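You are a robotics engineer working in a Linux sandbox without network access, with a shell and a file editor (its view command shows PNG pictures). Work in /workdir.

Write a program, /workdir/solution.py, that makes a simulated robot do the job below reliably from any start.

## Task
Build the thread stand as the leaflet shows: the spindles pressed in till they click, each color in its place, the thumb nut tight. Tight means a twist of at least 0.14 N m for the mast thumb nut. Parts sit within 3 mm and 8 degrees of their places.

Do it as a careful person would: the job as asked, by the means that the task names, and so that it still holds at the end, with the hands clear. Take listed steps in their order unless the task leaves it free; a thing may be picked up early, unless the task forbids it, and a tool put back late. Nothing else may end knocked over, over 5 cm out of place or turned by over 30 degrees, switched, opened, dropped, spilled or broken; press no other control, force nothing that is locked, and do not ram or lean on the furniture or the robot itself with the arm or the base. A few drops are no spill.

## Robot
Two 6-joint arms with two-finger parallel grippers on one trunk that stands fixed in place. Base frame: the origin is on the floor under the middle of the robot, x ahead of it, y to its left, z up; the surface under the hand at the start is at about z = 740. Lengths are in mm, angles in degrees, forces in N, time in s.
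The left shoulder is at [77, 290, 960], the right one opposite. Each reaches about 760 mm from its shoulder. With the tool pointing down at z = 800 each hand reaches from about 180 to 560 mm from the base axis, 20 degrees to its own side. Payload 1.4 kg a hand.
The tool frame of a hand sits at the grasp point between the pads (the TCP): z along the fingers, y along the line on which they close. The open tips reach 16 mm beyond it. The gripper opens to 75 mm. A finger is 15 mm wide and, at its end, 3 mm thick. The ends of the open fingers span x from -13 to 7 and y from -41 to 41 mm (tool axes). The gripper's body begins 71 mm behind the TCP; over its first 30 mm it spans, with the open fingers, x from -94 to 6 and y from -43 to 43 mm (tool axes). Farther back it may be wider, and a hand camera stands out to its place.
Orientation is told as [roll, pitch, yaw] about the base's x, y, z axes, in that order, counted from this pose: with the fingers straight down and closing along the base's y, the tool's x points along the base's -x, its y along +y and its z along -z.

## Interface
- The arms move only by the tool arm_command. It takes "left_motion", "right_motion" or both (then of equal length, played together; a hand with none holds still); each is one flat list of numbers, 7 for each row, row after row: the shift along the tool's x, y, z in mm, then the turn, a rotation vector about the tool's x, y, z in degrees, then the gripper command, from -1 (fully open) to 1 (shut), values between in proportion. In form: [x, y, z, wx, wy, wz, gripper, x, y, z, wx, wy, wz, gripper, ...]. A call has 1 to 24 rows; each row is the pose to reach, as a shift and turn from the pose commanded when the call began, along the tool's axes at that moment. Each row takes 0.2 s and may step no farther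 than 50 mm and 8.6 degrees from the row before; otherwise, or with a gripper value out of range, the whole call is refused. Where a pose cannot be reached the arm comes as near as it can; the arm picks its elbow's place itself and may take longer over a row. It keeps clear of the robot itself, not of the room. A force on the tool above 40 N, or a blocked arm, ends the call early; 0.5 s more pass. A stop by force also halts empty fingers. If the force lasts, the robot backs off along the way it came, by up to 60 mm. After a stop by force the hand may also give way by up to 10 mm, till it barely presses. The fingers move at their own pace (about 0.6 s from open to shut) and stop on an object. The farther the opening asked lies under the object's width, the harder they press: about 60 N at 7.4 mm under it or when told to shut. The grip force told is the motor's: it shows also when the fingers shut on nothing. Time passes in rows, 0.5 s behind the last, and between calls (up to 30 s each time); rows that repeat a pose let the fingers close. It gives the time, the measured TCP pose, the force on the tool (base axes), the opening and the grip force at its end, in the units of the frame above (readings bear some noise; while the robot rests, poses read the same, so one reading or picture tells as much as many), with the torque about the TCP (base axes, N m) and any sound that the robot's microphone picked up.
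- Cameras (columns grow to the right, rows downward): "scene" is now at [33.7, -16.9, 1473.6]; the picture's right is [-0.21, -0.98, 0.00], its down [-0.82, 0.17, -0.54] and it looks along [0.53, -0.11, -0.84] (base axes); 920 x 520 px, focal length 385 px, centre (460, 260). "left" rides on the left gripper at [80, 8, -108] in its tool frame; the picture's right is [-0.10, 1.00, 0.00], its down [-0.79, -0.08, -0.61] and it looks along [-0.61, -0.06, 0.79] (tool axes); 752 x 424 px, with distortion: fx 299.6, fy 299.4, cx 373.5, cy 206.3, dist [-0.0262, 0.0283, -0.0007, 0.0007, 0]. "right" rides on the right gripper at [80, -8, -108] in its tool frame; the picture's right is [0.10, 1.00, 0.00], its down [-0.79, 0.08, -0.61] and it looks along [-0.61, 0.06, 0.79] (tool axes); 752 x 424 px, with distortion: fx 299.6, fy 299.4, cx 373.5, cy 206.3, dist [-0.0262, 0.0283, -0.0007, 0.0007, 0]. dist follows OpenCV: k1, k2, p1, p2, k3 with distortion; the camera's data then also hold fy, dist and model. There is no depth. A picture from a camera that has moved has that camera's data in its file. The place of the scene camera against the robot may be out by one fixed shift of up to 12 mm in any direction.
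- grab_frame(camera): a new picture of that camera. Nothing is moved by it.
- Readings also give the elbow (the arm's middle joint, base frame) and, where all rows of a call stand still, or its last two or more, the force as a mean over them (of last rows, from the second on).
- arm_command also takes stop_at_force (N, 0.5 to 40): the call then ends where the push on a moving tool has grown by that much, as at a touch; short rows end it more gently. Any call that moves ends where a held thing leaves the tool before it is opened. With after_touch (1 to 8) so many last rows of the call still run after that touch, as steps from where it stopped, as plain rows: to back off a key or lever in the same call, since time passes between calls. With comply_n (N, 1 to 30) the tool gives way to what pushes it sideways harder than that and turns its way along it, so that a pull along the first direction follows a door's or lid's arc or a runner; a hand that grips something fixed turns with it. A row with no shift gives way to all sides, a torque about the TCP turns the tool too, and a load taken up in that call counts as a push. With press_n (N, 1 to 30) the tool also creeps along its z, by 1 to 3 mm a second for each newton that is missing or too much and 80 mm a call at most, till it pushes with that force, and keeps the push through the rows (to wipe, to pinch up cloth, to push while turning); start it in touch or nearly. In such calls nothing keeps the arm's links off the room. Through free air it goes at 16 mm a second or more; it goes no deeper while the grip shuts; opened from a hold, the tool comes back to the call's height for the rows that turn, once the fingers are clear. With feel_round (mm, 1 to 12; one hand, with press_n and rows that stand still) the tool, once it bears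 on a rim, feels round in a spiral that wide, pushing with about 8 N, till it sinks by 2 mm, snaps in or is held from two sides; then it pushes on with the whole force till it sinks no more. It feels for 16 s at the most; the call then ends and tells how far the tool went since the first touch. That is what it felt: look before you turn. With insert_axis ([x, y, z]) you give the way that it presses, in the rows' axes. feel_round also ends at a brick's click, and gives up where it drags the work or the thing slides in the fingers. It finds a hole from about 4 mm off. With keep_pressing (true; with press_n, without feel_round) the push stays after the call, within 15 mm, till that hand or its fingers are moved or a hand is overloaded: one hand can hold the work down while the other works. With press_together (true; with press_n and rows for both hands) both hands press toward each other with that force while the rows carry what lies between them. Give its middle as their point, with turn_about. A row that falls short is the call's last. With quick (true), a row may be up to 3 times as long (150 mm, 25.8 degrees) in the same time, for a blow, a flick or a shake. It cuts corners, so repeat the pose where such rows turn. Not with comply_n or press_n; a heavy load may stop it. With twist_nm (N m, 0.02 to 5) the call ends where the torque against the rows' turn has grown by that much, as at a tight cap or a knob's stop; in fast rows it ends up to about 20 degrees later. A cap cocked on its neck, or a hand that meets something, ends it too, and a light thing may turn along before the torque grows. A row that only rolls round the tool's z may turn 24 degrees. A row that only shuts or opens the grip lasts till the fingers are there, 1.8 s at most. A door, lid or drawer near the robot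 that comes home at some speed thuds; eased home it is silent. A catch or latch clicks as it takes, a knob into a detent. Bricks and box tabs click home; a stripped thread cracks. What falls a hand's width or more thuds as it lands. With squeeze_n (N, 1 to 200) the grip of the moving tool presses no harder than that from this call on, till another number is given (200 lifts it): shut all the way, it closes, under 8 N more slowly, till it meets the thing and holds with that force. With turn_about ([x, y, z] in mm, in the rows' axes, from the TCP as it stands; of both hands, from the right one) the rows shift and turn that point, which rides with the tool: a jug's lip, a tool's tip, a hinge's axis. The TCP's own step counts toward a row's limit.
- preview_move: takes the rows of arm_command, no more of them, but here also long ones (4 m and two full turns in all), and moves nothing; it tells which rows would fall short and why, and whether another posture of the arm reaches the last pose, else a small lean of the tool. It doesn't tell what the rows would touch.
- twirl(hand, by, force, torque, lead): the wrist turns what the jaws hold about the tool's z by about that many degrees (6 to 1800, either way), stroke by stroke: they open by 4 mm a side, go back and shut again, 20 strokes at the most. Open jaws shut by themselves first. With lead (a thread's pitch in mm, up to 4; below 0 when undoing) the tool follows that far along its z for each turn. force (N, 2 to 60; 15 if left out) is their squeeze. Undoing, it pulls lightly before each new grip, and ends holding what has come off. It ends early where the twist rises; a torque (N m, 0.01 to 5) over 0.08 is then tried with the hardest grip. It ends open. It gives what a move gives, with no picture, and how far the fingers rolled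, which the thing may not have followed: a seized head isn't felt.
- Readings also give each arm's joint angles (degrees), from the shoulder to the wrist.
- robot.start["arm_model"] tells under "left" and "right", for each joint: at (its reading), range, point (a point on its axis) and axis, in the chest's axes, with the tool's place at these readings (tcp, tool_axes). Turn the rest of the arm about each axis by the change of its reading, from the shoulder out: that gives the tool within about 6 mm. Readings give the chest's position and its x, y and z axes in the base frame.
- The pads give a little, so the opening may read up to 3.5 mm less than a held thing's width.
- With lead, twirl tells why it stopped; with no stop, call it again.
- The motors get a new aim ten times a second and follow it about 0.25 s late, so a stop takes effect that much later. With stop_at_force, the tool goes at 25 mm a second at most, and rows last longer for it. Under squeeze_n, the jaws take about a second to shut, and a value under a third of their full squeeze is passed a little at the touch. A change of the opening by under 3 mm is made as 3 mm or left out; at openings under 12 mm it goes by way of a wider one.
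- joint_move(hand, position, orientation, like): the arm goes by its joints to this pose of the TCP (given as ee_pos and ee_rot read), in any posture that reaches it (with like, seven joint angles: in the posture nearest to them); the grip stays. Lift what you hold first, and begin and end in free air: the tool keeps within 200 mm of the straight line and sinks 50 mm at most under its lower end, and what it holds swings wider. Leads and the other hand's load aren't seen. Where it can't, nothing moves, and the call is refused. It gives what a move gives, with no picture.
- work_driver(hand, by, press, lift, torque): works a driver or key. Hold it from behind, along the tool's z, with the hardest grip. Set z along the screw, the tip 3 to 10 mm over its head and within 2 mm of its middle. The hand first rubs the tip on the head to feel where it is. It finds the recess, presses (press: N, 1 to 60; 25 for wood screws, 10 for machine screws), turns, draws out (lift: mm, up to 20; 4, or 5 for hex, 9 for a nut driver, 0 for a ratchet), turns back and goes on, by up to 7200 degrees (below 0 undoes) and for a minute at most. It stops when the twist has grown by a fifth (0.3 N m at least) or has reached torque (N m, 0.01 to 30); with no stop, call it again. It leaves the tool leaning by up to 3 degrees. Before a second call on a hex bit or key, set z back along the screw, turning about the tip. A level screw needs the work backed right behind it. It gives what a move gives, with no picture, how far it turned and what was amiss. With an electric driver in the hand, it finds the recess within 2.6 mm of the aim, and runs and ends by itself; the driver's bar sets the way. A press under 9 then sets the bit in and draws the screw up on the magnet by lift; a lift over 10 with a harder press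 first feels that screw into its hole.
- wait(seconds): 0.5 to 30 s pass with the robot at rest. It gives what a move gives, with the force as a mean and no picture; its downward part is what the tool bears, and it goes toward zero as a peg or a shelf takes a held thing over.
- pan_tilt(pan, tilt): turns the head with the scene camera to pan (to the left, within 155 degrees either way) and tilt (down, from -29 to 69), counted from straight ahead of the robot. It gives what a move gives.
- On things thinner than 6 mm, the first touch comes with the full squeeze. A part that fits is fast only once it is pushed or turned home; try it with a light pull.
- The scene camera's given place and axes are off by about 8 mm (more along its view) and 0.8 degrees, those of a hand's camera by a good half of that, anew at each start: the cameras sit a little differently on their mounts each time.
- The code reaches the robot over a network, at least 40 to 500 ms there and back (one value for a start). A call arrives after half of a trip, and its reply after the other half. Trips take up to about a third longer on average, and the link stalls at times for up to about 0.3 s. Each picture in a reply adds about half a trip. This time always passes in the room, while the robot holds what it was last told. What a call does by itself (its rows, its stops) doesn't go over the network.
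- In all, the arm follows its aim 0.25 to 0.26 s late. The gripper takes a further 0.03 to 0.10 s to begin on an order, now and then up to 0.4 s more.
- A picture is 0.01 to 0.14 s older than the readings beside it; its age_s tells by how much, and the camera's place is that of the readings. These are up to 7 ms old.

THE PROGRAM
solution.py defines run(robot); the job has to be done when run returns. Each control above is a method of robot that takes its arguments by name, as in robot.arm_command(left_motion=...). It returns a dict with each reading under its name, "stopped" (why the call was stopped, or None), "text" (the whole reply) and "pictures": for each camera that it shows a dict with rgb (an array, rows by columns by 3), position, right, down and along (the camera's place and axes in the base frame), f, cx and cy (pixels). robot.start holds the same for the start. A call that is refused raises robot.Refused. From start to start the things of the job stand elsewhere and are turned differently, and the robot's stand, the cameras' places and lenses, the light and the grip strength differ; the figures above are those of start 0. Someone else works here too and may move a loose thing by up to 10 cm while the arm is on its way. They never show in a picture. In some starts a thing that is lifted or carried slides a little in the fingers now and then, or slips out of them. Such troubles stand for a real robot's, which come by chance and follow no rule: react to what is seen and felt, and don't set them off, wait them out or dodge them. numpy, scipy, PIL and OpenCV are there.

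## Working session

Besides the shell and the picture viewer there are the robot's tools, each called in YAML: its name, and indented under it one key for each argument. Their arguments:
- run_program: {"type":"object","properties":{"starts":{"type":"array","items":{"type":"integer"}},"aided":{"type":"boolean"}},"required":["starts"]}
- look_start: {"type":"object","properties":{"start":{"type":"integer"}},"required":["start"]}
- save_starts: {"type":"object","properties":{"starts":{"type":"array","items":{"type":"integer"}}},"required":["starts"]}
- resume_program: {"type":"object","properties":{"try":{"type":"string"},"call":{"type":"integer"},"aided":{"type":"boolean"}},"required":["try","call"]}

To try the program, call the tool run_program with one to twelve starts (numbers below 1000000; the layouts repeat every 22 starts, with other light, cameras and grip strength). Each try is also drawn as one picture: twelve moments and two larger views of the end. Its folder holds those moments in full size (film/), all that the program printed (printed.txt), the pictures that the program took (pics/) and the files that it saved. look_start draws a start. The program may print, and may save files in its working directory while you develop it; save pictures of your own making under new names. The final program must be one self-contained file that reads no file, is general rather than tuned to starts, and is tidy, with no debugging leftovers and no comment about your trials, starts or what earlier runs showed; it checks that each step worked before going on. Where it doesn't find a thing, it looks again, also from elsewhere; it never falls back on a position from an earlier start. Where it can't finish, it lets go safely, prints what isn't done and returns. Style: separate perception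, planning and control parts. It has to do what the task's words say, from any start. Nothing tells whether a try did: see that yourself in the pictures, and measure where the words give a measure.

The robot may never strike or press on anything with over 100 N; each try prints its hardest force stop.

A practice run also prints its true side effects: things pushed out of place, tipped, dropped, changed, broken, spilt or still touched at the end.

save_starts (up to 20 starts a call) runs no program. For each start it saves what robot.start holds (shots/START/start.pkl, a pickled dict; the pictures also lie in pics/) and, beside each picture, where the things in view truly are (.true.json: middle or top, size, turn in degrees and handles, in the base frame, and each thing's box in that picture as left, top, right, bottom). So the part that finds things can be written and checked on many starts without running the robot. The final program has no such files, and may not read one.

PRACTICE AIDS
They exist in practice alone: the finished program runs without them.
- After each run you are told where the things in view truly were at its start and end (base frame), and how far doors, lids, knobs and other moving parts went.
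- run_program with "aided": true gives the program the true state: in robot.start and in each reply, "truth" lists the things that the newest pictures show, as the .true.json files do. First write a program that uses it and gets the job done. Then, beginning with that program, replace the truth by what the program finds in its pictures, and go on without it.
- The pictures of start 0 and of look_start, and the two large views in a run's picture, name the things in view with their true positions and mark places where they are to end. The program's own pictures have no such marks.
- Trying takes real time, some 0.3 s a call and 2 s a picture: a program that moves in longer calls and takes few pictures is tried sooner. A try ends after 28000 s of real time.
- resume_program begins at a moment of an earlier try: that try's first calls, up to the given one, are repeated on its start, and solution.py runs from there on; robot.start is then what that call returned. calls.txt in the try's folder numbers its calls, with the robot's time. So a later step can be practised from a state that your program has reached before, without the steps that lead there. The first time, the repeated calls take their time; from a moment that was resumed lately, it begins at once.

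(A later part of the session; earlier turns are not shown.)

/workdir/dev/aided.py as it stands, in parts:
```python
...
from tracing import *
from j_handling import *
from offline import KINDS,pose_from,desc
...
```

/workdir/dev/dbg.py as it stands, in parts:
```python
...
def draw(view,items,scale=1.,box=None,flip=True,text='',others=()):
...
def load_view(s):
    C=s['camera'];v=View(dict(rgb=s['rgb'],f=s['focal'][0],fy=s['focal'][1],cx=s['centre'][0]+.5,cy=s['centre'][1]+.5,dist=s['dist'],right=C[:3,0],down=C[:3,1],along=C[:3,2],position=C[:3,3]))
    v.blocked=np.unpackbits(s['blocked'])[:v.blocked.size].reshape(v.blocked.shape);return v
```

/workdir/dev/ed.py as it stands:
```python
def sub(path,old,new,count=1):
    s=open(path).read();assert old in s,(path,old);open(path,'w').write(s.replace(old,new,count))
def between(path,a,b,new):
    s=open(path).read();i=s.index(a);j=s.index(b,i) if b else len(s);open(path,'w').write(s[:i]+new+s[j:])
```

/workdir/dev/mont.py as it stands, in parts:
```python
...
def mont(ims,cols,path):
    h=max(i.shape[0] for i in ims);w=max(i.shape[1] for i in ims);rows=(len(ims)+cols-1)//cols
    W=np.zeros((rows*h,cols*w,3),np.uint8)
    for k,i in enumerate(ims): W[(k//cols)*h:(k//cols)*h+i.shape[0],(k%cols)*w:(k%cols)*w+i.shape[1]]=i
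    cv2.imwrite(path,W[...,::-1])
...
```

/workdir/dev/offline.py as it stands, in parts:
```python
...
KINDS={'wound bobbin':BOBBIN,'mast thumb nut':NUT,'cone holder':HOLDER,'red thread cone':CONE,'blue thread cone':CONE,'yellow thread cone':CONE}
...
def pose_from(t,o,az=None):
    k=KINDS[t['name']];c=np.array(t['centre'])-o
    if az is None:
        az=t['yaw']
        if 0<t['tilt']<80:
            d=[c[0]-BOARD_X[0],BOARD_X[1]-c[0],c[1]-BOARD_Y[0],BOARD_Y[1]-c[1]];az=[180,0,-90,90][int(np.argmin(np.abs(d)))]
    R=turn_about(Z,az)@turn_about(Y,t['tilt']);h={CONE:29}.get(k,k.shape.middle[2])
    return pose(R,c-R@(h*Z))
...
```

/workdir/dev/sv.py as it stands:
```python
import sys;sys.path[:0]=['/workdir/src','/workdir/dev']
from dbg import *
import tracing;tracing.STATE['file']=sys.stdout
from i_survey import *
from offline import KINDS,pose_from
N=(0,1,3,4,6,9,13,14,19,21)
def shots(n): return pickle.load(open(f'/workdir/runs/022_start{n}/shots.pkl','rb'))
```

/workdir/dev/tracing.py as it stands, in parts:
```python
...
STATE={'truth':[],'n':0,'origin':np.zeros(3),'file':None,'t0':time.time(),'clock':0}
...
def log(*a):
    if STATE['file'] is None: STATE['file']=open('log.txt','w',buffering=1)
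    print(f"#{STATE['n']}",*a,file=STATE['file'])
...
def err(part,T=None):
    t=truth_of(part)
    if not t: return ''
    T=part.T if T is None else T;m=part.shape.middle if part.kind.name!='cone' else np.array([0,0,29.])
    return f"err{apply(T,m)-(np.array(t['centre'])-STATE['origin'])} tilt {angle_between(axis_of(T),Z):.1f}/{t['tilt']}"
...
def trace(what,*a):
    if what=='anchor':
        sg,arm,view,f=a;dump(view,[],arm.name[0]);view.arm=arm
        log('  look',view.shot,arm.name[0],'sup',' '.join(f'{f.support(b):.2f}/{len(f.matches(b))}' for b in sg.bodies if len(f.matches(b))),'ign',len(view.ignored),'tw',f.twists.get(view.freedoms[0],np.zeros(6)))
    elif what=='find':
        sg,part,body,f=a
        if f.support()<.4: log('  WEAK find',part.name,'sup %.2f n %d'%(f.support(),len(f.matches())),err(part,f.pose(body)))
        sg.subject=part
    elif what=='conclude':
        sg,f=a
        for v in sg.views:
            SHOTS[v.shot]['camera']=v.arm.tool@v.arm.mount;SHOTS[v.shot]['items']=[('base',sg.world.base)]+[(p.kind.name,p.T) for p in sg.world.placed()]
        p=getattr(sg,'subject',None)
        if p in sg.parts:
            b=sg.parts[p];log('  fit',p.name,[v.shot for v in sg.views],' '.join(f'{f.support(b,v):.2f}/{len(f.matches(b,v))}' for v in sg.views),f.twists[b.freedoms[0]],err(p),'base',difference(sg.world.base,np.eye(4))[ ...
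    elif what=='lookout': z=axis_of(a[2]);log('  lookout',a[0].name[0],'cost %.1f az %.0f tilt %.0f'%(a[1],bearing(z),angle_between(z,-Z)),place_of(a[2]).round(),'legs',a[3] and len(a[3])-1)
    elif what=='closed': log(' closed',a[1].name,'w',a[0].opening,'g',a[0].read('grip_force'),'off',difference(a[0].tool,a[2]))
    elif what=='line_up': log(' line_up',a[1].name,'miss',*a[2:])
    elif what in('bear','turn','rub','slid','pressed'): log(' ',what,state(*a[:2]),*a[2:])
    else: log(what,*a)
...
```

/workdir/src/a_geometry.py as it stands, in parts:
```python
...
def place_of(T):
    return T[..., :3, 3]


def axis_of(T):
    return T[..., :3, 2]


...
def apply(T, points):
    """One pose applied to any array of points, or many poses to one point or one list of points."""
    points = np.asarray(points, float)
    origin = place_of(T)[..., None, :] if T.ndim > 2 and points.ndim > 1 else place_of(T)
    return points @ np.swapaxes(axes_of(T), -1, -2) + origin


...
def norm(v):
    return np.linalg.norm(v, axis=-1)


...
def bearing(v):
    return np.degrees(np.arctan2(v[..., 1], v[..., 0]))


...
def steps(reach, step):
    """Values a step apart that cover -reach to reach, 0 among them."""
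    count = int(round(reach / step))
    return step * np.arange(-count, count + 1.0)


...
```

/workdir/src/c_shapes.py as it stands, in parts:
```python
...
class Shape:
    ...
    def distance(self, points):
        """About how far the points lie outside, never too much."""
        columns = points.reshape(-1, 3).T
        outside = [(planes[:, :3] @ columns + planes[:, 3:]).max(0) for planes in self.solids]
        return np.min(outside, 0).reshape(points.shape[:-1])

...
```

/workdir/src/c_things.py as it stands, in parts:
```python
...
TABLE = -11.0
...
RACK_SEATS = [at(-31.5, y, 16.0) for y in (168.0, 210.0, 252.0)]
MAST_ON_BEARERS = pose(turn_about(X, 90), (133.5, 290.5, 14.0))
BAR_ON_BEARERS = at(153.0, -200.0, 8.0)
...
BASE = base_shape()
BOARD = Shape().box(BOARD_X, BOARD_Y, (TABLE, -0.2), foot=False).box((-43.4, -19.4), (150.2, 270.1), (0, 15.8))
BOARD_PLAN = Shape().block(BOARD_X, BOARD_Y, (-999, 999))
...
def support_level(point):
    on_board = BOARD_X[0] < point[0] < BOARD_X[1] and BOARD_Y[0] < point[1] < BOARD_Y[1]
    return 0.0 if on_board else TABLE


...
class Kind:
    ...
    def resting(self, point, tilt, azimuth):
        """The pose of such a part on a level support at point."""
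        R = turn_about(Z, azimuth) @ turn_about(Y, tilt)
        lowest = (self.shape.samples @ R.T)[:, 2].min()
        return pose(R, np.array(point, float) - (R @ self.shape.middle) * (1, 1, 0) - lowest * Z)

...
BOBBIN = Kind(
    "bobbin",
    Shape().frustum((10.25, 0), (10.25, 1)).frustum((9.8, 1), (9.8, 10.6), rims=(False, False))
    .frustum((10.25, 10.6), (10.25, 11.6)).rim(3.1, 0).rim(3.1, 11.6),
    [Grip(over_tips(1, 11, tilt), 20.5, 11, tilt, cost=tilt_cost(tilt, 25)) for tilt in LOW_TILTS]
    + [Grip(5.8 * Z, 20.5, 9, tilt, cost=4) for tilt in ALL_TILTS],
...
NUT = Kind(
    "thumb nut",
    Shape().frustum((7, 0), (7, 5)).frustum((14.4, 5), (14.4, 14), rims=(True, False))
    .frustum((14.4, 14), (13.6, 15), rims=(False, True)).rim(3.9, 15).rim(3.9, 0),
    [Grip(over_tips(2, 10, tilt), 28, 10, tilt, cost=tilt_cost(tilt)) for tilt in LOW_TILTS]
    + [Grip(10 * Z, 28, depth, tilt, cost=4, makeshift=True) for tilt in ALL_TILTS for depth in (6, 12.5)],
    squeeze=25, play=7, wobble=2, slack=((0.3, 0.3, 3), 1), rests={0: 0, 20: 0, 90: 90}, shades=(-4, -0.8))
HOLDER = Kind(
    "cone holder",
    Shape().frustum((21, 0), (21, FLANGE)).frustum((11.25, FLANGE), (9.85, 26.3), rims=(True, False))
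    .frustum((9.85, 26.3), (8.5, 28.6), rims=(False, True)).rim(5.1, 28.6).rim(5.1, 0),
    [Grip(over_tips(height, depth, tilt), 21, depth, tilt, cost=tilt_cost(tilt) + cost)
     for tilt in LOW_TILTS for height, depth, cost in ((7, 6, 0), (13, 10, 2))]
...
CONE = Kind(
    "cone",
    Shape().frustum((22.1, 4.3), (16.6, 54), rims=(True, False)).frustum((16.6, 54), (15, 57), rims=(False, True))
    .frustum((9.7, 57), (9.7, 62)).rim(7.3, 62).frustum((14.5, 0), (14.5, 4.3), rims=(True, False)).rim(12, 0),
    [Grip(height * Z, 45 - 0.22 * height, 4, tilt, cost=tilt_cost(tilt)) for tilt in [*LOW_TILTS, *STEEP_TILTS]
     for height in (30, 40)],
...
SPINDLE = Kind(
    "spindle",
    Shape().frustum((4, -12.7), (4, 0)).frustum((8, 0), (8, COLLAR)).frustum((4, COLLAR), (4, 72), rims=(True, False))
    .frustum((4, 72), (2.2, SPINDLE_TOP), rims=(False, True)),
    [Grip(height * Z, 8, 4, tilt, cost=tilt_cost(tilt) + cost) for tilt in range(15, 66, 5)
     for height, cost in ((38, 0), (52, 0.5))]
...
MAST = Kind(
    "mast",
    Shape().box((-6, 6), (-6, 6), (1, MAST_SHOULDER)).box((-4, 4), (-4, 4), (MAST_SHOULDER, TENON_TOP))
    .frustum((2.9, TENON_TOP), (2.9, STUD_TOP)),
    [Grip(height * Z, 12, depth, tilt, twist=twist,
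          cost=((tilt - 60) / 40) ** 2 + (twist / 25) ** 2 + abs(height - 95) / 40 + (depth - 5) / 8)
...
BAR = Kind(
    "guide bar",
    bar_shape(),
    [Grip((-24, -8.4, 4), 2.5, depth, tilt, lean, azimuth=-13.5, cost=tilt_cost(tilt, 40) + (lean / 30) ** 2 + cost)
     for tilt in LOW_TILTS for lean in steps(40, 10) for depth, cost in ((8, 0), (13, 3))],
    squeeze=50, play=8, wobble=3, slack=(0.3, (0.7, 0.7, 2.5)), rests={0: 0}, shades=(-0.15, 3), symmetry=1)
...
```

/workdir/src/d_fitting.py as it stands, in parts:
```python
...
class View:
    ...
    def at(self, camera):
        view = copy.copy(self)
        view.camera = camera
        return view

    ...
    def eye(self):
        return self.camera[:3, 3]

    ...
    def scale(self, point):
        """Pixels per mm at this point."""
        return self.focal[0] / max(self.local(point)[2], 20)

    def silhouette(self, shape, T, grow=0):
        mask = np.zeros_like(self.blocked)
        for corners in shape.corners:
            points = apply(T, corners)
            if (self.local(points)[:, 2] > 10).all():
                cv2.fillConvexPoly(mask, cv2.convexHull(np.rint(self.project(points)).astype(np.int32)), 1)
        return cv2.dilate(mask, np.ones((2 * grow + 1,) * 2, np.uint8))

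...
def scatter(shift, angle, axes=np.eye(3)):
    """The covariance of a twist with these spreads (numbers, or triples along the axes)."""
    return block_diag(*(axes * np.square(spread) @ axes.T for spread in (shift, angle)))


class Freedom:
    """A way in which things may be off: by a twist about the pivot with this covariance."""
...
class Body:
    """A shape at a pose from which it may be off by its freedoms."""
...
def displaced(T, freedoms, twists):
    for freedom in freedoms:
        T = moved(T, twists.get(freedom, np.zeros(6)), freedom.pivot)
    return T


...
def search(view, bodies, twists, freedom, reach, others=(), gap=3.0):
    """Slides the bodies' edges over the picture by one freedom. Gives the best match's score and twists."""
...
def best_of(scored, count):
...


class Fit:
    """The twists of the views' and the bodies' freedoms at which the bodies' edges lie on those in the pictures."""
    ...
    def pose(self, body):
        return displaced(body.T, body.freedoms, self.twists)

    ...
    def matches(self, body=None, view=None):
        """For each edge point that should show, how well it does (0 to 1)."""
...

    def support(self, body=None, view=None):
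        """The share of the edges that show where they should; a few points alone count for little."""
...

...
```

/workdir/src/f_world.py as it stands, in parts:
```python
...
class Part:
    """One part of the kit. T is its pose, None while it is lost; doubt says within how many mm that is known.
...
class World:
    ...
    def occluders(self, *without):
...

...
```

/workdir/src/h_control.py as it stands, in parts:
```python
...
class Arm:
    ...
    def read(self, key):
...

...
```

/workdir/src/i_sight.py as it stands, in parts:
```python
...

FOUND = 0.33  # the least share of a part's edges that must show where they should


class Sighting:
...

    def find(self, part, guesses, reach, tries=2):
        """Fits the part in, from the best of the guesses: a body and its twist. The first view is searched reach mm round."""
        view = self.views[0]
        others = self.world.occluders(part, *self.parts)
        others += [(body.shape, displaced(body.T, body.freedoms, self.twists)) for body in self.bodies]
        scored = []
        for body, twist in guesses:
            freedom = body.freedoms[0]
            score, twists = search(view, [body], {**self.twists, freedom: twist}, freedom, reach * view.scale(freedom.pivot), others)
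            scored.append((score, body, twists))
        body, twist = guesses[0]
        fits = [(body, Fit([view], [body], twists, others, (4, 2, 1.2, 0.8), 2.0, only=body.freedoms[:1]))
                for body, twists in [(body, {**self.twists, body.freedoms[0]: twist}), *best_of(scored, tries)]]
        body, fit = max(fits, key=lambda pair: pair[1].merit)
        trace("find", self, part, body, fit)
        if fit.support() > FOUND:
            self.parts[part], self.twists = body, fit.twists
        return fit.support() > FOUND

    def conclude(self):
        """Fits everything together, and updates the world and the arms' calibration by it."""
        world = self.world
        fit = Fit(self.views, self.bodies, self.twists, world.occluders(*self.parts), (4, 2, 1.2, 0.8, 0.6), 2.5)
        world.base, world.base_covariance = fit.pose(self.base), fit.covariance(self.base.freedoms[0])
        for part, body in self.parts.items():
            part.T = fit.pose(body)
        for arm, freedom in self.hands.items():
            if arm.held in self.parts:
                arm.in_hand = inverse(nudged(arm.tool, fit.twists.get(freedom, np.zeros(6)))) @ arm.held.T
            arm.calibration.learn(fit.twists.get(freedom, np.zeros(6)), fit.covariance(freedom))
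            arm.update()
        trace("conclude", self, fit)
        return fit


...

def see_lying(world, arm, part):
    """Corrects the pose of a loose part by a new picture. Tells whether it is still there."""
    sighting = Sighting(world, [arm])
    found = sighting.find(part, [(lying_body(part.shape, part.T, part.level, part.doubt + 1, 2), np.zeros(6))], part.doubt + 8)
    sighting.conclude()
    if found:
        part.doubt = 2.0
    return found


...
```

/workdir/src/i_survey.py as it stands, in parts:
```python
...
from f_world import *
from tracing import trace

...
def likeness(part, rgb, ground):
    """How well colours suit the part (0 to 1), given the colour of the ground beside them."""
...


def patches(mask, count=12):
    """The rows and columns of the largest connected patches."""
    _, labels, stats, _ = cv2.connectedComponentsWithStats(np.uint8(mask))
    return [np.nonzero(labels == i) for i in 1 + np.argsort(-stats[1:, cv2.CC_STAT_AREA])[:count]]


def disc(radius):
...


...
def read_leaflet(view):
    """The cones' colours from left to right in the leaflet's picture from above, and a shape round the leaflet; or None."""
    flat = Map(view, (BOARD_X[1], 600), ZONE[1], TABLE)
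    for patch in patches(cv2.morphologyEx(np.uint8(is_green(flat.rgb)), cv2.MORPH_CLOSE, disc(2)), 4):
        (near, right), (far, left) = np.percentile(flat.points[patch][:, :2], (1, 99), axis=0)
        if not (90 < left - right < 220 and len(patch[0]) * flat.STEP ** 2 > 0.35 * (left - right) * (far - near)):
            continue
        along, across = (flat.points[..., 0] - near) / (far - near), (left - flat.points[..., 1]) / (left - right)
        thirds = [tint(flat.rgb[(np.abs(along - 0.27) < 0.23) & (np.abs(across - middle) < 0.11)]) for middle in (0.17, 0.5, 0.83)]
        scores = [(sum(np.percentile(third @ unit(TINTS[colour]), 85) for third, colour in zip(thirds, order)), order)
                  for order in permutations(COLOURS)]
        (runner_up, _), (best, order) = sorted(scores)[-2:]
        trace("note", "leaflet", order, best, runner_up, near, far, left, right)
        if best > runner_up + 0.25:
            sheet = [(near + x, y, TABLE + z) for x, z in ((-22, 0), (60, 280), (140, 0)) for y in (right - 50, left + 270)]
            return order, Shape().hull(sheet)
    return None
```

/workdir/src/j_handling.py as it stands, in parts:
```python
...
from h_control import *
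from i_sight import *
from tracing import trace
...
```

View /workdir/v/m.png

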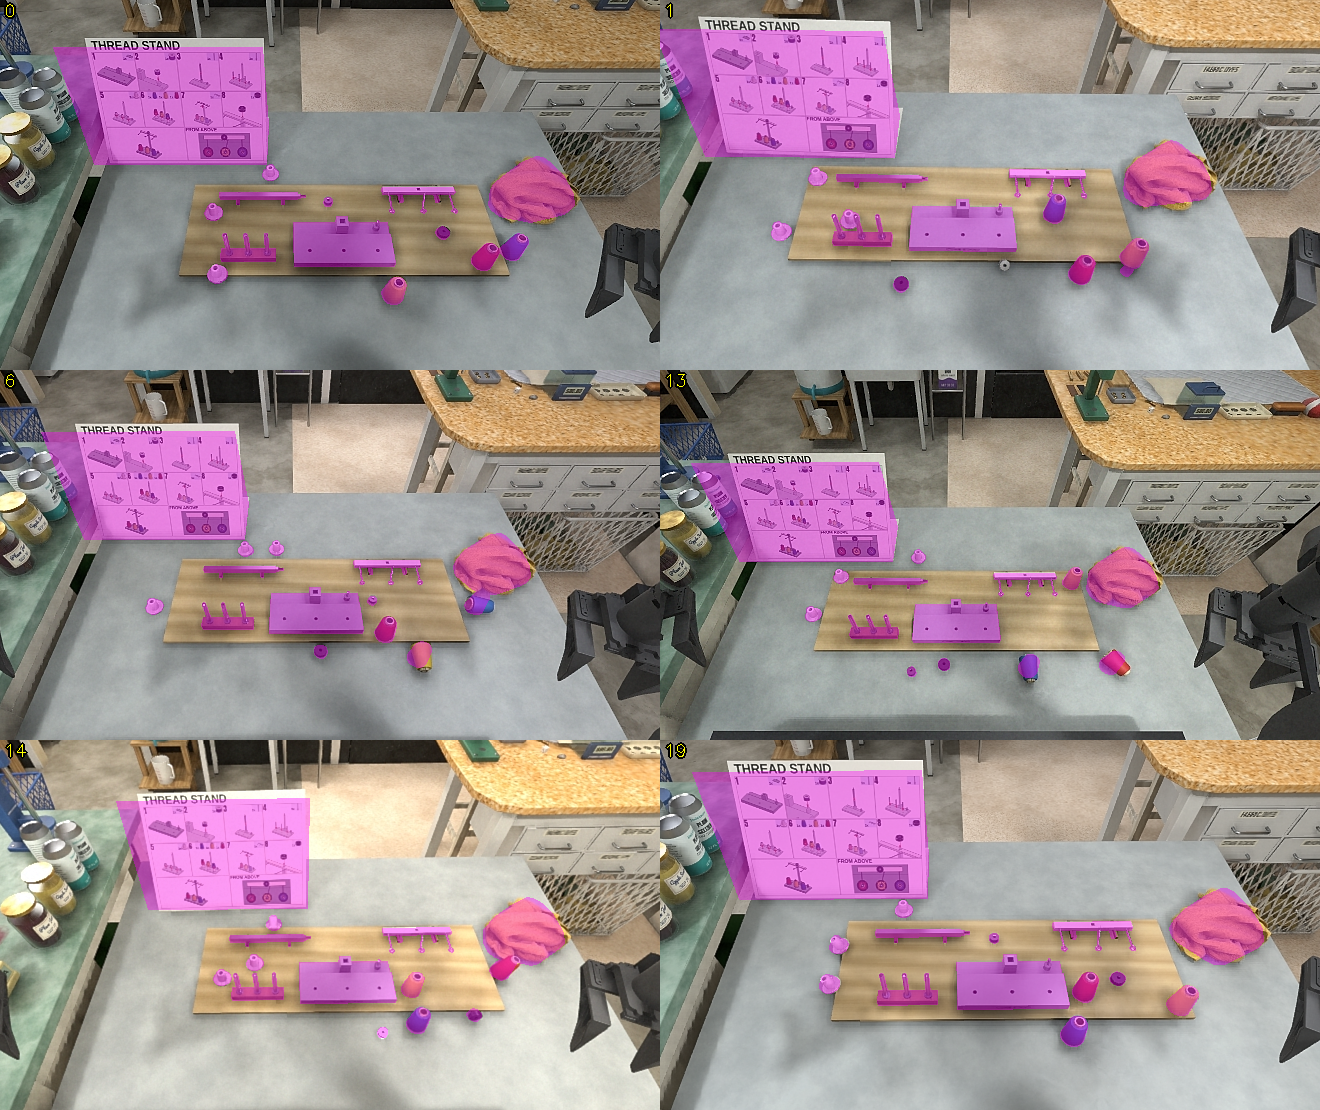

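```bash
cd /workdir; export OMP_NUM_THREADS=1 OPENBLAS_NUM_THREADS=1; git mv 2>/dev/null; mv src/i_sight.py src/j_sight.py; mv src/j_handling.py src/k_handling.py; sed -i 's/from i_sight/from j_sight/; s/from j_handling/from k_handling/' src/*.py dev/*.py; python3 - <<'E'
import sys;sys.path[:0]=['/workdir/dev']
from ed import *
sub('src/i_survey.py','((-22, 0), (60, 280), (140, 0))','((-29, 0), (60, 300), (140, 0))')
sub('src/i_survey.py','''def patches(''','''def has_its_colour(view, part, T, others):
    """Whether the picture has the part's colour where the part would show at T."""
    shown = view.silhouette(part.shape, T)
    around = cv2.dilate(shown, disc(14)) > cv2.dilate(shown, disc(4))
    free = ~np.any([view.blocked, *(view.silhouette(*other) for other in others if is_before(view, other, T))], 0)
    inside, around = (shown > 0) & free, around & free
    if inside.sum() < 20 or around.sum() < 20:
        return False
    share = likeness(part, view.rgb[inside], np.median(view.rgb[around], 0)).mean()
    trace("colour", part, share)
    return share > 0.35


def is_before(view, thing, T):
    shape, where = thing
    return norm(apply(where, shape.middle) - view.eye) < norm(place_of(T) - view.eye)


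def patches(''')
f='src/j_sight.py'
sub(f,"from tracing","from i_survey import *\nfrom tracing")
between(f,'''    def find(self, part, guesses, reach, tries=2):''','''    def conclude''','''    def match(self, part, guesses, reach, tries):
        """Bodies and their fits, from the first of the guesses (a body and its twist) and the best that a search finds."""
        view = self.views[0]
        others = self.world.occluders(part, *self.parts)
        others += [(body.shape, displaced(body.T, body.freedoms, self.twists)) for body in self.bodies]
        scored = []
        for body, twist in guesses:
            freedom = body.freedoms[0]
            score, twists = search(view, [body], {**self.twists, freedom: twist}, freedom, reach * view.scale(freedom.pivot), others)
            scored.append((score, body, twists))
        body, twist = guesses[0]
        return [(body, Fit([view], [body], twists, others, (4, 2, 1.2, 0.8), 2.0, only=body.freedoms[:1]))
                for body, twists in [(body, {**self.twists, body.freedoms[0]: twist}), *best_of(scored, tries)]]

    def find(self, part, guesses, reach):
        """Fits the part in, if the first view shows it within reach mm of one of the guesses."""
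        body, fit = max(self.match(part, guesses, reach, 2), key=lambda pair: pair[1].merit)
        trace("find", self, part, body, fit)
        if fit.support() > FOUND:
            self.admit(part, body, fit)
        return fit.support() > FOUND

    def admit(self, part, body, fit):
        self.parts[part], self.twists = body, fit.twists

''')
sub(f,'''def see_lying(''','''def attitudes(part):
    """The poses in which a part that was spotted may lie: those that are level, and the others."""
    kind, middle = part.kind, part.middle
    ground = (*middle[:2], support_level(middle))
    if min(kind.rests):
        turns = bearing(axis_of(part.T)) + np.r_[steps(9, 3), steps(9, 3) + 180]
        return [kind.resting(ground, min(kind.rests), azimuth) for azimuth in turns], []
    if not kind.round:
        turns = bearing(part.T[:3, 0]) + np.r_[steps(12, 4), steps(12, 4) + 180]
        return [kind.resting(ground, tilt, azimuth) for azimuth in turns for tilt in (0, 180)], []
    low = (*middle[:2], TABLE if BOARD_PLAN.distance(middle) > -12 else 0)
    tilted = [kind.resting(low, tilt, azimuth) for tilt in range(16, 130, 16)
              for azimuth in np.arange(0, 360, 16 / np.sin(np.radians(tilt)))]
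    return [kind.resting(ground, tilt, 0) for tilt in ((0,) if kind is BOBBIN else (0, 180))], tilted


def recognise(sighting, part):
    """Fits a part in that was only spotted, however it lies. Tells whether it is there."""
    level, tilted = attitudes(part)
    reach, found = 10 + part.shape.radius / 2, []
    for is_level, poses in ((True, level), (False, tilted)):
        guesses = [(Body(part.shape, T, Freedom(apply(T, part.shape.middle), scatter((12, 12, 0.4), (0.2, 0.2, 4)) if is_level
                                                else scatter((12, 12, 4), 8))), np.zeros(6)) for T in poses]
        for body, fit in sighting.match(part, guesses, reach, 6) if guesses else []:
            found.append((fit.merit + 0.06 * is_level, is_level, body, fit))
    part.level, body, fit = best_of(found, 1)[0]
    trace("recognise", sighting, part, body, fit, found)
    view = sighting.views[0]
    seen = view.at(displaced(view.camera, view.freedoms, sighting.twists))
    if fit.support() < SURE or not has_its_colour(seen, part, fit.pose(body), sighting.world.occluders(part)):
        return False
    sighting.admit(part, body, fit)
    return True


def see_lying(''')
sub(f,"where they should\n","where they should\nSURE = 0.4  # the same, for a part that might lie in any way\n")
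sub('dev/tracing.py',"    elif what=='conclude':","""    elif what=='recognise':
        sg,part,body,f,found=a;sg.subject=part;T=f.pose(body)
        log('  recognise',part.name,'level',part.level,'sup %.2f n %d'%(f.support(),len(f.matches())),'best level %.2f'%max(x[3].support() for x in found if x[1]),'az %.0f'%bearing(axis_of(T)),err(part,T))
    elif what=='colour': log('  colour %.2f'%a[1])
    elif what=='conclude':""")
E
cat > /tmp/b.py <<'E'
import sys;sys.path[:0]=['/workdir/dev']
from sv import *
from j_sight import *
import time,tracing
rng=np.random.default_rng(0)
class FS(Sighting):
    def __init__(s,w,v):
        s.world,s.twists,s.parts,s.views=w,{},{},[v];s.base=Body(BASE,np.eye(4));s.board=Body(BOARD,np.eye(4))
ims=[]
for n in eval(sys.argv[1]):
    S=shots(n);o=tracing.STATE['origin']=S[1]['origin'];w=World();ss=[s for s in S[7:] if s.get('subject')];tracing.STATE['truth']=[s['subject'] for s in ss];tracing.STATE['n']=n
    for s in ss:
        t=s['subject'];k=KINDS[t['name']];c=np.array(t['centre'])-o+rng.normal(size=3)*(4,4,0)
        w.parts.append(Part(k,k.resting((*c[:2],support_level(c)),0,0),12,t['name'].split()[0] if k is CONE else None))
    w.parts+=[Part(SPINDLE,T,1.) for T in RACK_SEATS]+[Part(MAST,MAST_ON_BEARERS,1.),Part(BAR,BAR_ON_BEARERS,1.)]
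    for s,p in zip(ss,w.parts):
        v=load_view(s);sg=FS(w,v);t=time.time();ok=recognise(sg,p)
        if ok: p.T=displaced(sg.parts[p].T,sg.parts[p].freedoms,sg.twists)
        if not ok or not p.level: ims.append(draw(v,[(p.shape,p.T)],2.2,around(v,p.middle,56),True,f'{n} {p.name} {ok} {time.time()-t:.1f}s',w.occluders(p)))
mont(ims,6,sys.argv[2])
E
python3 /tmp/b.py "N[:5]" v/m.png > /tmp/o1 & python3 /tmp/b.py "N[5:]" v/m2.png > /tmp/o2; wait; cat /tmp/o1 /tmp/o2 | tr '\n' ' ' | sed 's/#[0-9]*   colour/ col/g; s/#/\n/g; s/  recognise//g'
```

```text
0  cone holder level True sup 0.46 n 207 best level 0.46 az -173 err[ 0.8 -0.1  0.5] tilt 0.0/0  col 1.00 
0  cone holder level True sup 0.56 n 227 best level 0.56 az 108 err[0.7 0.1 0.3] tilt 0.0/0  col 0.99 
0  cone holder level True sup 0.58 n 207 best level 0.58 az 136 err[2.1 1.7 0.4] tilt 0.0/0  col 0.99 
0  bobbin level True sup 0.51 n 138 best level 0.51 az -156 err[ 0.5  0.3 -0.2] tilt 0.0/0  col 0.65 
0  yellow cone level True sup 0.74 n 254 best level 0.74 az -158 err[ 0.4 -0.1 -0. ] tilt 0.1/0  col 0.81 
0  thumb nut level True sup 0.69 n 129 best level 0.69 az 64 err[ 0.2 -0.1  0.5] tilt 0.0/0  col 0.72 
0  red cone level True sup 0.78 n 252 best level 0.78 az 113 err[ 0.6 -0.2 -0. ] tilt 0.1/0  col 0.79 
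0  blue cone level True sup 0.75 n 260 best level 0.75 az -155 err[ 0.5 -0.7 -0. ] tilt 0.1/0  col 0.81 
1  cone holder level True sup 0.62 n 245 best level 0.62 az -151 err[0.7 0.2 0.2] tilt 0.0/0  col 0.97 
1  cone holder level True sup 0.72 n 167 best level 0.72 az -179 err[1.  0.3 0.3] tilt 0.0/0  col 0.98 
1  cone holder level True sup 0.62 n 186 best level 0.62 az 168 err[0.7 0.2 0.4] tilt 0.0/0  col 0.94 
1  thumb nut level True sup 0.68 n 131 best level 0.68 az 125 err[0.4 0.2 0.5] tilt 0.0/0  col 0.91 
1  bobbin level False sup 0.66 n 161 best level 0.33 az -167 err[-0.4  0.1  0.3] tilt 40.2/41  col 0.75 
1  blue cone level True sup 0.84 n 252 best level 0.84 az 149 err[ 0.3  0.2 -0. ] tilt 0.0/0  col 0.80 
1  red cone level True sup 0.80 n 259 best level 0.80 az -180 err[-0.1  0.4 -0.1] tilt 0.2/0  col 0.76 
1  yellow cone level True sup 0.70 n 258 best level 0.70 az 169 err[ 0.  -0.4 -0.1] tilt 0.1/0  col 0.78 
3  cone holder level True sup 0.67 n 233 best level 0.67 az -158 err[ 0.5 -0.2  0.3] tilt 0.0/0  col 0.97 
3  cone holder level True sup 0.72 n 209 best level 0.72 az -124 err[ 0.8 -0.2  0.3] tilt 0.0/0  col 0.97 
3  cone holder level False sup 0.68 n 212 best level 0.24 az -0 err[-0.6 -1.2  1.9] tilt 24.4/24  col 0.99 
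3  bobbin level True sup 0.70 n 219 best level 0.70 az -79 err[ 0.7  0.4 -0.2] tilt 0.0/0  col 0.82 
3  blue cone level True sup 0.77 n 262 best level 0.77 az 153 err[1.1 0.2 0. ] tilt 0.0/0  col 0.82 
3  yellow cone level False sup 0.67 n 247 best level 0.33 az -180 err[ 1.2  0.3 -0.2] tilt 18.4/18  col 0.74 
3  thumb nut level True sup 0.67 n 132 best level 0.67 az 34 err[ 0.4 -0.   0.5] tilt 0.0/0  col 0.69 
3  red cone level False sup 0.57 n 235 best level 0.13 az -117 err[-1.9 -2.6  1.8] tilt 93.5/96  col 0.89 
4  cone holder level True sup 0.61 n 206 best level 0.61 az 175 err[ 0.8 -0.1  0.3] tilt 0.0/0  col 0.99 
4  cone holder level False sup 0.42 n 264 best level 0.28 az 158 err[-1.1  2.2 -0.3] tilt 27.4/21  col 0.95 
4  cone holder level True sup 0.71 n 208 best level 0.71 az 135 err[0.7 0.1 0.3] tilt 0.0/0  col 0.91 
4  red cone level True sup 0.81 n 252 best level 0.81 az -137 err[ 0.2  0.2 -0. ] tilt 0.0/0  col 0.80 
4  thumb nut level False sup 0.68 n 130 best level 0.35 az -162 err[-0.8  0.3  1.9] tilt 62.6/62  col 0.87 
4  yellow cone level True sup 0.67 n 252 best level 0.67 az 153 err[ 0.6 -0.1 -0.1] tilt 0.1/0  col 0.88 
4  bobbin level True sup 0.66 n 173 best level 0.66 az 157 err[ 0.  -0.2 -0.2] tilt 0.0/0  col 0.57 
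4  blue cone level False sup 0.66 n 258 best level 0.14 az -176 err[-0.5  0.9  1.6] tilt 96.5/96  col 0.90 
6  cone holder level True sup 0.59 n 244 best level 0.59 az -150 err[1.4 0.3 0.3] tilt 0.0/0  col 0.97 
6  cone holder level True sup 0.68 n 213 best level 0.68 az -166 err[1.3 2.7 0.2] tilt 0.0/0  col 0.94 
6  cone holder level True sup 0.66 n 182 best level 0.66 az 172 err[ 1.4 -0.3  0.3] tilt 0.0/0  col 0.91 
6  thumb nut level True sup 0.61 n 130 best level 0.61 az 42 err[0.5 0.1 0.5] tilt 0.0/0  col 0.36 
6  bobbin level True sup 0.72 n 186 best level 0.72 az -168 err[ 0.2  0.  -0.1] tilt 0.0/0  col 0.74 
6  red cone level True sup 0.81 n 259 best level 0.81 az -157 err[ 0.2  0.1 -0.1] tilt 0.1/0  col 0.78 
6  yellow cone level False sup 0.67 n 219 best level 0.20 az 179 err[-0.8 -0.3  1.4] tilt 97.6/96  col 0.90 
6  blue cone level False sup 0.59 n 301 best level 0.20 az -93 err[-1.3  0.1  1.5] tilt 97.0/96  col 0.89 
9  cone holder level True sup 0.57 n 217 best level 0.57 az -154 err[ 0.6 -0.5  0.4] tilt 0.0/0  col 0.95 
9  cone holder level True sup 0.50 n 219 best level 0.50 az -91 err[ 0.5 -0.1  0.3] tilt 0.0/0  col 0.90 
9  cone holder level True sup 0.63 n 207 best level 0.63 az 127 err[ 0.8 -0.   0.3] tilt 0.0/0  col 0.91 
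9  bobbin level True sup 0.56 n 150 best level 0.56 az -173 err[ 0.1  0.3 -0.1] tilt 0.0/0  col 0.41 
9  thumb nut level True sup 0.73 n 125 best level 0.73 az 55 err[ 0.4 -0.   0.6] tilt 0.0/0  col 0.42 
9  blue cone level False sup 0.71 n 255 best level 0.17 az 179 err[-0.7  0.4  0.9] tilt 96.8/96  col 0.89 
9  red cone level True sup 0.76 n 253 best level 0.76 az 125 err[0.4 0.2 0. ] tilt 0.0/0  col 0.81 
9  yellow cone level False sup 0.57 n 248 best level 0.09 az -177 err[ 1.   3.7 -2.1] tilt 103.3/96  col 0.90 
13  cone holder level True sup 0.70 n 244 best level 0.70 az 179 err[1.1 0.3 0.2] tilt 0.0/0  col 0.97 
13  cone holder level True sup 0.71 n 207 best level 0.71 az 140 err[0.8 0.2 0.3] tilt 0.0/0  col 0.98 
13  cone holder level True sup 0.73 n 209 best level 0.73 az -165 err[ 1.8 -1.5  0.3] tilt 0.0/0  col 0.90 
13  bobbin level True sup 0.70 n 212 best level 0.70 az 37 err[ 0.2 -0.9 -0.1] tilt 0.0/0  col 0.74 
13  thumb nut level True sup 0.70 n 126 best level 0.70 az 120 err[0.4 0.2 0.5] tilt 0.0/0  col 0.75 
13  blue cone level False sup 0.71 n 239 best level 0.16 az -180 err[-0.   0.   0.4] tilt 96.9/97  col 0.88 
13  yellow cone level True sup 0.64 n 272 best level 0.64 az 81 err[-1.5  2.7 -0.1] tilt 0.1/0  col 0.84 
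13  red cone level False sup 0.68 n 333 best level 0.11 az -141 err[-0.6  0.3  1.3] tilt 96.2/96  col 0.89 
14  cone holder level True sup 0.64 n 209 best level 0.64 az 171 err[0.7 0.1 0.3] tilt 0.0/0  col 0.94 
14  cone holder level True sup 0.61 n 207 best level 0.61 az 173 err[0.8 0.1 0.3] tilt 0.0/0  col 0.96 
14  cone holder level False sup 0.61 n 212 best level 0.22 az 0 err[0.4 1.  0.8] tilt 26.1/26  col 0.99 
14  bobbin level True sup 0.73 n 221 best level 0.73 az -148 err[ 0.5  0.7 -0.2] tilt 0.0/0  col 0.82 
14  blue cone level True sup 0.76 n 281 best level 0.76 az -173 err[ 0.3  0.1 -0.1] tilt 0.1/0  col 0.78 
14  yellow cone level True sup 0.62 n 280 best level 0.62 az 178 err[ 0.3  0.1 -0.1] tilt 0.1/0  col 0.82 
14  thumb nut level False sup 0.63 n 131 best level 0.31 az -178 err[-1.6  0.4  1.6] tilt 90.8/90  col 0.85 
14  red cone level False sup 0.77 n 269 best level 0.21 az -93 err[ 0.3 -0.1 -0.4] tilt 16.5/17  col 0.87 
19  cone holder level False sup 0.65 n 240 best level 0.35 az 91 err[ 0.3  0.8 -0.7] tilt 20.9/21  col 0.97 
19  cone holder level False sup 0.77 n 239 best level 0.23 az 91 err[ 1.5  0.7 -1.3] tilt 25.4/25  col 0.98 
19  cone holder level True sup 0.70 n 212 best level 0.70 az -174 err[ 1.2 -2.1  0.2] tilt 0.0/0  col 0.96 
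19  bobbin level True sup 0.58 n 150 best level 0.58 az -162 err[ 0.4  0.2 -0.2] tilt 0.0/0  col 0.74 
19  blue cone level True sup 0.79 n 252 best level 0.79 az -156 err[ 0.4  0.1 -0. ] tilt 0.0/0  col 0.86 
19  red cone level True sup 0.79 n 252 best level 0.79 az 140 err[ 0.4  0.  -0. ] tilt 0.0/0  col 0.79 
19  thumb nut level True sup 0.67 n 129 best level 0.67 az -3 err[ 0.4 -0.   0.6] tilt 0.0/0  col 0.74 
19  yellow cone level True sup 0.68 n 250 best level 0.68 az 141 err[ 0.9 -0.5 -0. ] tilt 0.1/0  col 0.80 
21  cone holder level True sup 0.68 n 198 best level 0.68 az 158 err[ 0.9 -0.1  0.3] tilt 0.0/0  col 0.94 
21  cone holder level False sup 0.69 n 214 best level 0.31 az 1 err[1.6 0.7 0.1] tilt 18.6/19  col 0.98 
21  thumb nut level True sup 0.71 n 130 best level 0.71 az 170 err[0.3 0.1 0.5] tilt 0.0/0  col 0.93 
21  cone holder level True sup 0.74 n 209 best level 0.74 az -164 err[3.6 3.2 0.3] tilt 0.0/0  col 0.92 
21  bobbin level True sup 0.65 n 169 best level 0.65 az -173 err[-0.4 -0.2 -0.2] tilt 0.0/0  col 0.71 
21  yellow cone level False sup 0.44 n 305 best level 0.19 az -175 err[ 2.5  1.2 -1.2] tilt 108.2/96  col 0.92 
21  red cone level False sup 0.74 n 214 best level 0.22 az -179 err[-0.2  0.2  1.2] tilt 97.0/96  col 0.90 
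21  blue cone level True sup 0.77 n 280 best level 0.77 az 112 err[ 0.6 -1.9 -0.1] tilt 0.1/0  col 0.80 
```

View /workdir/v/m.png

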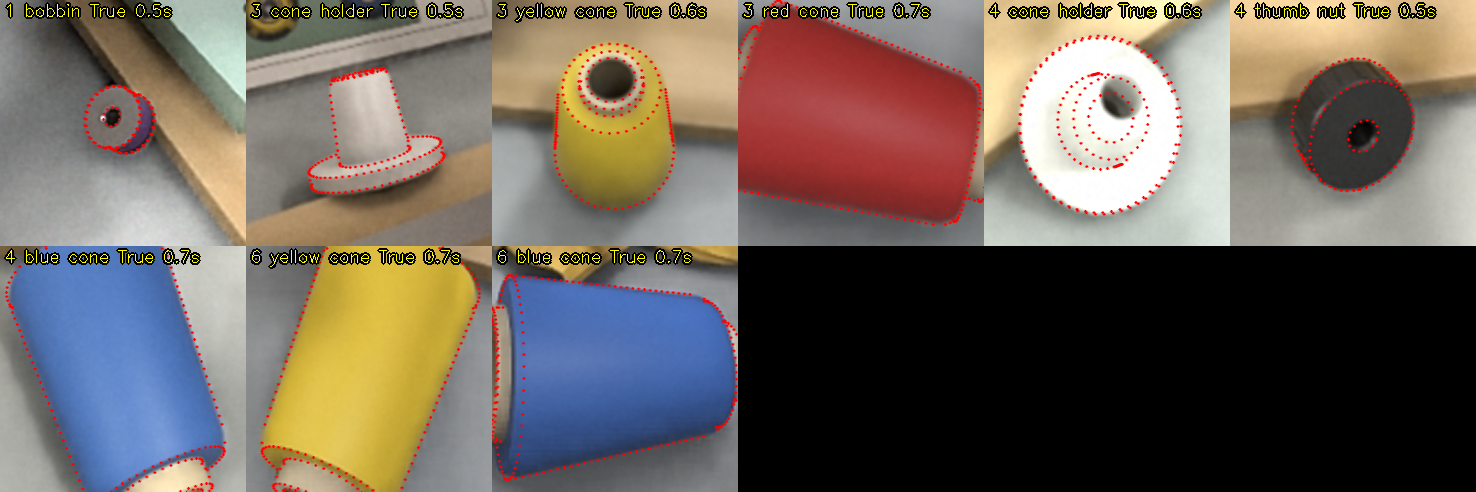

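View /workdir/v/m2.png

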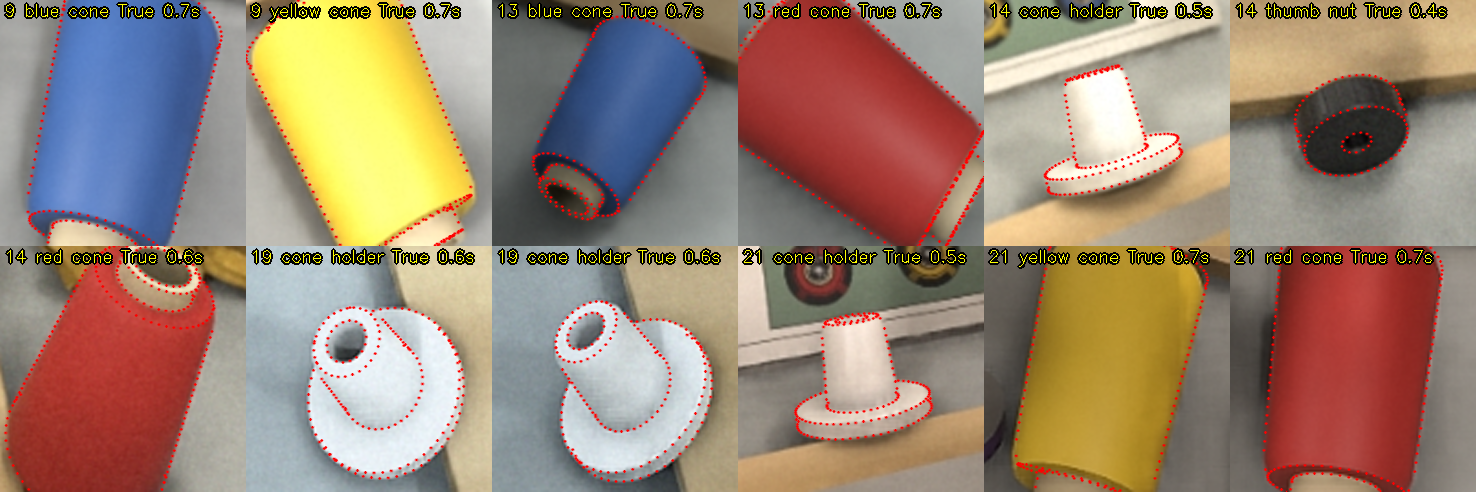

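```bash
cd /workdir; export OMP_NUM_THREADS=1 OPENBLAS_NUM_THREADS=1; python3 - <<'E'
import sys;sys.path[:0]=['/workdir/dev']
from ed import *
f='src/j_sight.py'
sub(f,'''    return [kind.resting(ground, tilt, 0) for tilt in ((0,) if kind is BOBBIN else (0, 180))], tilted
''','''    upright = [kind.resting(ground, tilt, 0) for tilt in ((0,) if kind is BOBBIN else (0, 180))]
    return upright + [kind.resting(ground, max(kind.rests), azimuth) for azimuth in range(0, 360, 8)], tilted
''')
sub(f,"scatter((12, 12, 0.4), (0.2, 0.2, 4))","scatter((12, 12, 0.6), (0.3, 0.3, 5))")
sub('src/c_things.py',"shades=(-4, -0.8)","shades=(-4, -0.65)")
sub('src/i_survey.py',"share > 0.35","share > 0.3")
E
python3 /tmp/b.py "N[:5]" v/m.png > /tmp/o1 & python3 /tmp/b.py "N[5:]" v/m2.png > /tmp/o2; wait; cat /tmp/o1 /tmp/o2 | tr '\n' ' ' | sed 's/#[0-9]*   colour/ col/g; s/#/\n/g; s/  recognise//g' | grep -v "/0 " 
cat > /tmp/c.py <<'E'
exec(open('/tmp/b.py').read().split('ims=[]')[0])
import io
for n in eval(sys.argv[1]):
    S=shots(n);o=tracing.STATE['origin']=S[1]['origin'];w=World();ss=[s for s in S[7:] if s.get('subject')];tracing.STATE['n']=n
    for s in ss:
        t=s['subject'];k=KINDS[t['name']];w.parts.append(Part(k,pose_from(t,o),12,t['name'].split()[0] if k is CONE else None))
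    w.parts+=[Part(SPINDLE,T,1.) for T in RACK_SEATS]+[Part(MAST,MAST_ON_BEARERS,1.),Part(BAR,BAR_ON_BEARERS,1.)]
    for s,p in zip(ss,w.parts):
        v=load_view(s);T0=p.T;c=p.middle
        for k,where in [(k,'on') for k in (BOBBIN,NUT,HOLDER) if k is not p.kind]+[(BOBBIN,'beside')]:
            cc=c+(-35,10,0) if where=='beside' else c;p.T=T0 if where=='beside' else None
            q=Part(k,k.resting((*cc[:2],support_level(cc)),0,0));sg=FS(w,v);tracing.STATE['file']=b=io.StringIO();ok=recognise(sg,q)
            if ok: print(where,p.name,b.getvalue().replace('\n',' '))
        p.T=T0
E
python3 /tmp/c.py "N[:5]" > /tmp/o1 & python3 /tmp/c.py "N[5:]" > /tmp/o2; wait; cat /tmp/o1 /tmp/o2
```

```text
1  bobbin level False sup 0.66 n 161 best level 0.39 az -167 err[-0.4  0.1  0.3] tilt 40.2/41  col 0.75 
3  cone holder level False sup 0.68 n 212 best level 0.23 az -0 err[-0.6 -1.2  1.9] tilt 24.4/24  col 0.99 
3  yellow cone level False sup 0.67 n 247 best level 0.33 az -180 err[ 1.2  0.3 -0.2] tilt 18.4/18  col 0.74 
3  red cone level True sup 0.54 n 238 best level 0.54 az -116 err[-1.2 -2.5  0.8] tilt 96.2/96  col 0.90 
4  cone holder level False sup 0.42 n 264 best level 0.28 az 158 err[-1.1  2.2 -0.3] tilt 27.4/21  col 0.95 
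4  thumb nut level False sup 0.68 n 130 best level 0.35 az -162 err[-0.8  0.3  1.9] tilt 62.6/62  col 0.89 
4  blue cone level True sup 0.65 n 258 best level 0.66 az -176 err[-0.1  0.7  0.5] tilt 96.3/96  col 0.90 
6  yellow cone level True sup 0.66 n 217 best level 0.66 az 179 err[-0.6 -0.2  0.5] tilt 96.4/96  col 0.90 
6  blue cone level True sup 0.59 n 298 best level 0.59 az -93 err[-0.5 -0.2  0.5] tilt 96.4/96  col 0.90 
9  blue cone level True sup 0.71 n 254 best level 0.71 az 179 err[-0.5  0.4  0.4] tilt 96.4/96  col 0.89 
9  yellow cone level True sup 0.67 n 224 best level 0.67 az -178 err[-1.3  4.3  0.2] tilt 96.4/96  col 0.89 
13  blue cone level True sup 0.71 n 239 best level 0.71 az -180 err[-0.1  0.1  0.3] tilt 96.4/97  col 0.88 
13  red cone level True sup 0.67 n 334 best level 0.67 az -141 err[-0.2  0.1  0.5] tilt 96.3/96  col 0.89 
14  cone holder level False sup 0.61 n 212 best level 0.24 az 0 err[0.4 1.  0.8] tilt 26.1/26  col 0.99 
14  thumb nut level True sup 0.62 n 131 best level 0.62 az -177 err[-0.7  0.1  0.3] tilt 90.0/90  col 0.90 
14  red cone level False sup 0.77 n 269 best level 0.31 az -93 err[ 0.3 -0.1 -0.4] tilt 16.5/17  col 0.87 
19  cone holder level False sup 0.65 n 240 best level 0.43 az 91 err[ 0.3  0.8 -0.7] tilt 20.9/21  col 0.97 
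19  cone holder level False sup 0.77 n 239 best level 0.30 az 91 err[ 1.5  0.7 -1.3] tilt 25.4/25  col 0.98 
21  cone holder level False sup 0.69 n 214 best level 0.31 az 1 err[1.6 0.7 0.1] tilt 18.6/19  col 0.98 
21  yellow cone level True sup 0.64 n 240 best level 0.64 az -174 err[-0.7  0.6  0.3] tilt 96.4/96  col 0.89 
21  red cone level True sup 0.75 n 216 best level 0.75 az -179 err[0.  0.2 0.5] tilt 96.4/96  col 0.90 
on cone holder #0   recognise bobbin level False sup 0.48 n 241 best level 0.29 az -15  #0   colour 1.00 
on cone holder #0   recognise bobbin level False sup 0.49 n 185 best level 0.34 az 155  #0   colour 1.00 
beside cone holder #0   recognise bobbin level False sup 0.40 n 178 best level 0.22 az -14  #0   colour 1.00 
on thumb nut #0   recognise bobbin level False sup 0.48 n 211 best level 0.32 az -167  #0   colour 0.92 
beside blue cone #0   recognise bobbin level False sup 0.42 n 119 best level 0.33 az 89  #0   colour 0.74 
on cone holder #1   recognise bobbin level False sup 0.47 n 226 best level 0.36 az -178  #1   colour 1.00 
on cone holder #1   recognise bobbin level False sup 0.49 n 152 best level 0.38 az 170  #1   colour 0.99 
beside cone holder #1   recognise bobbin level False sup 0.47 n 167 best level 0.28 az -9  #1   colour 1.00 
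on cone holder #1   recognise bobbin level False sup 0.49 n 228 best level 0.32 az -178  #1   colour 1.00 
on cone holder #3   recognise bobbin level False sup 0.54 n 103 best level 0.35 az 151  #3   colour 0.98 
on cone holder #3   recognise bobbin level True sup 0.45 n 167 best level 0.45 az -30  #3   colour 0.97 
on thumb nut #3   recognise bobbin level False sup 0.44 n 235 best level 0.25 az 9  #3   colour 0.96 
on cone holder #4   recognise bobbin level False sup 0.48 n 223 best level 0.29 az 167  #4   colour 1.00 
on cone holder #4   recognise bobbin level False sup 0.44 n 258 best level 0.33 az -31  #4   colour 1.00 
on thumb nut #4   recognise bobbin level False sup 0.41 n 233 best level 0.26 az -30  #4   colour 1.00 
beside blue cone #4   recognise bobbin level True sup 0.45 n 121 best level 0.45 az 2  #4   colour 0.52 
on cone holder #6   recognise bobbin level False sup 0.49 n 236 best level 0.33 az -177  #6   colour 1.00 
on cone holder #6   recognise bobbin level False sup 0.42 n 204 best level 0.35 az 163  #6   colour 1.00 
beside cone holder #6   recognise bobbin level True sup 0.55 n 61 best level 0.55 az -165  #6   colour 1.00 
beside yellow cone #6   recognise bobbin level True sup 0.45 n 79 best level 0.45 az -179  #6   colour 0.48 
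on cone holder #9   recognise bobbin level False sup 0.48 n 226 best level 0.28 az 168  #9   colour 0.96 
on cone holder #9   recognise bobbin level False sup 0.42 n 241 best level 0.34 az 161  #9   colour 0.92 
on cone holder #9   recognise bobbin level False sup 0.48 n 222 best level 0.28 az 149  #9   colour 0.91 
beside cone holder #9   recognise bobbin level True sup 0.45 n 18 best level 0.45 az -42  #9   colour 0.84 
beside bobbin #9   recognise bobbin level False sup 0.49 n 222 best level 0.42 az -24  #9   colour 0.42 
on thumb nut #9   recognise bobbin level False sup 0.48 n 207 best level 0.32 az 79  #9   colour 0.49 
beside blue cone #9   recognise bobbin level True sup 0.56 n 100 best level 0.56 az 180  #9   colour 0.55 
on cone holder #13   recognise bobbin level True sup 0.48 n 201 best level 0.48 az -3  #13   colour 1.00 
on cone holder #13   recognise bobbin level False sup 0.49 n 241 best level 0.29 az -1  #13   colour 1.00 
on cone holder #13   recognise bobbin level False sup 0.44 n 201 best level 0.35 az 160  #13   colour 1.00 
beside cone holder #13   recognise bobbin level False sup 0.40 n 177 best level 0.30 az -31  #13   colour 1.00 
beside blue cone #13   recognise bobbin level False sup 0.44 n 179 best level 0.27 az -152  #13   colour 0.60 
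beside red cone #13   recognise bobbin level False sup 0.44 n 56 best level 0.35 az 140  #13   colour 0.94 
on cone holder #14   recognise bobbin level False sup 0.47 n 226 best level 0.26 az 156  #14   colour 0.99 
on cone holder #19   recognise bobbin level False sup 0.40 n 235 best level 0.24 az 176  #19   colour 1.00 
on cone holder #19   recognise bobbin level False sup 0.47 n 206 best level 0.27 az -173  #19   colour 1.00 
on cone holder #19   recognise bobbin level False sup 0.53 n 197 best level 0.39 az 2  #19   colour 0.96 
on thumb nut #19   recognise bobbin level False sup 0.41 n 243 best level 0.27 az 164  #19   colour 0.82 
on cone holder #21   recognise bobbin level False sup 0.46 n 224 best level 0.39 az -9  #21   colour 0.96 
on cone holder #21   recognise bobbin level False sup 0.42 n 127 best level 0.24 az -19  #21   colour 0.65 
on thumb nut #21   recognise bobbin level False sup 0.43 n 238 best level 0.24 az 160  #21   colour 0.97 
on cone holder #21   recognise bobbin level False sup 0.48 n 201 best level 0.34 az -164  #21   colour 1.00 
```

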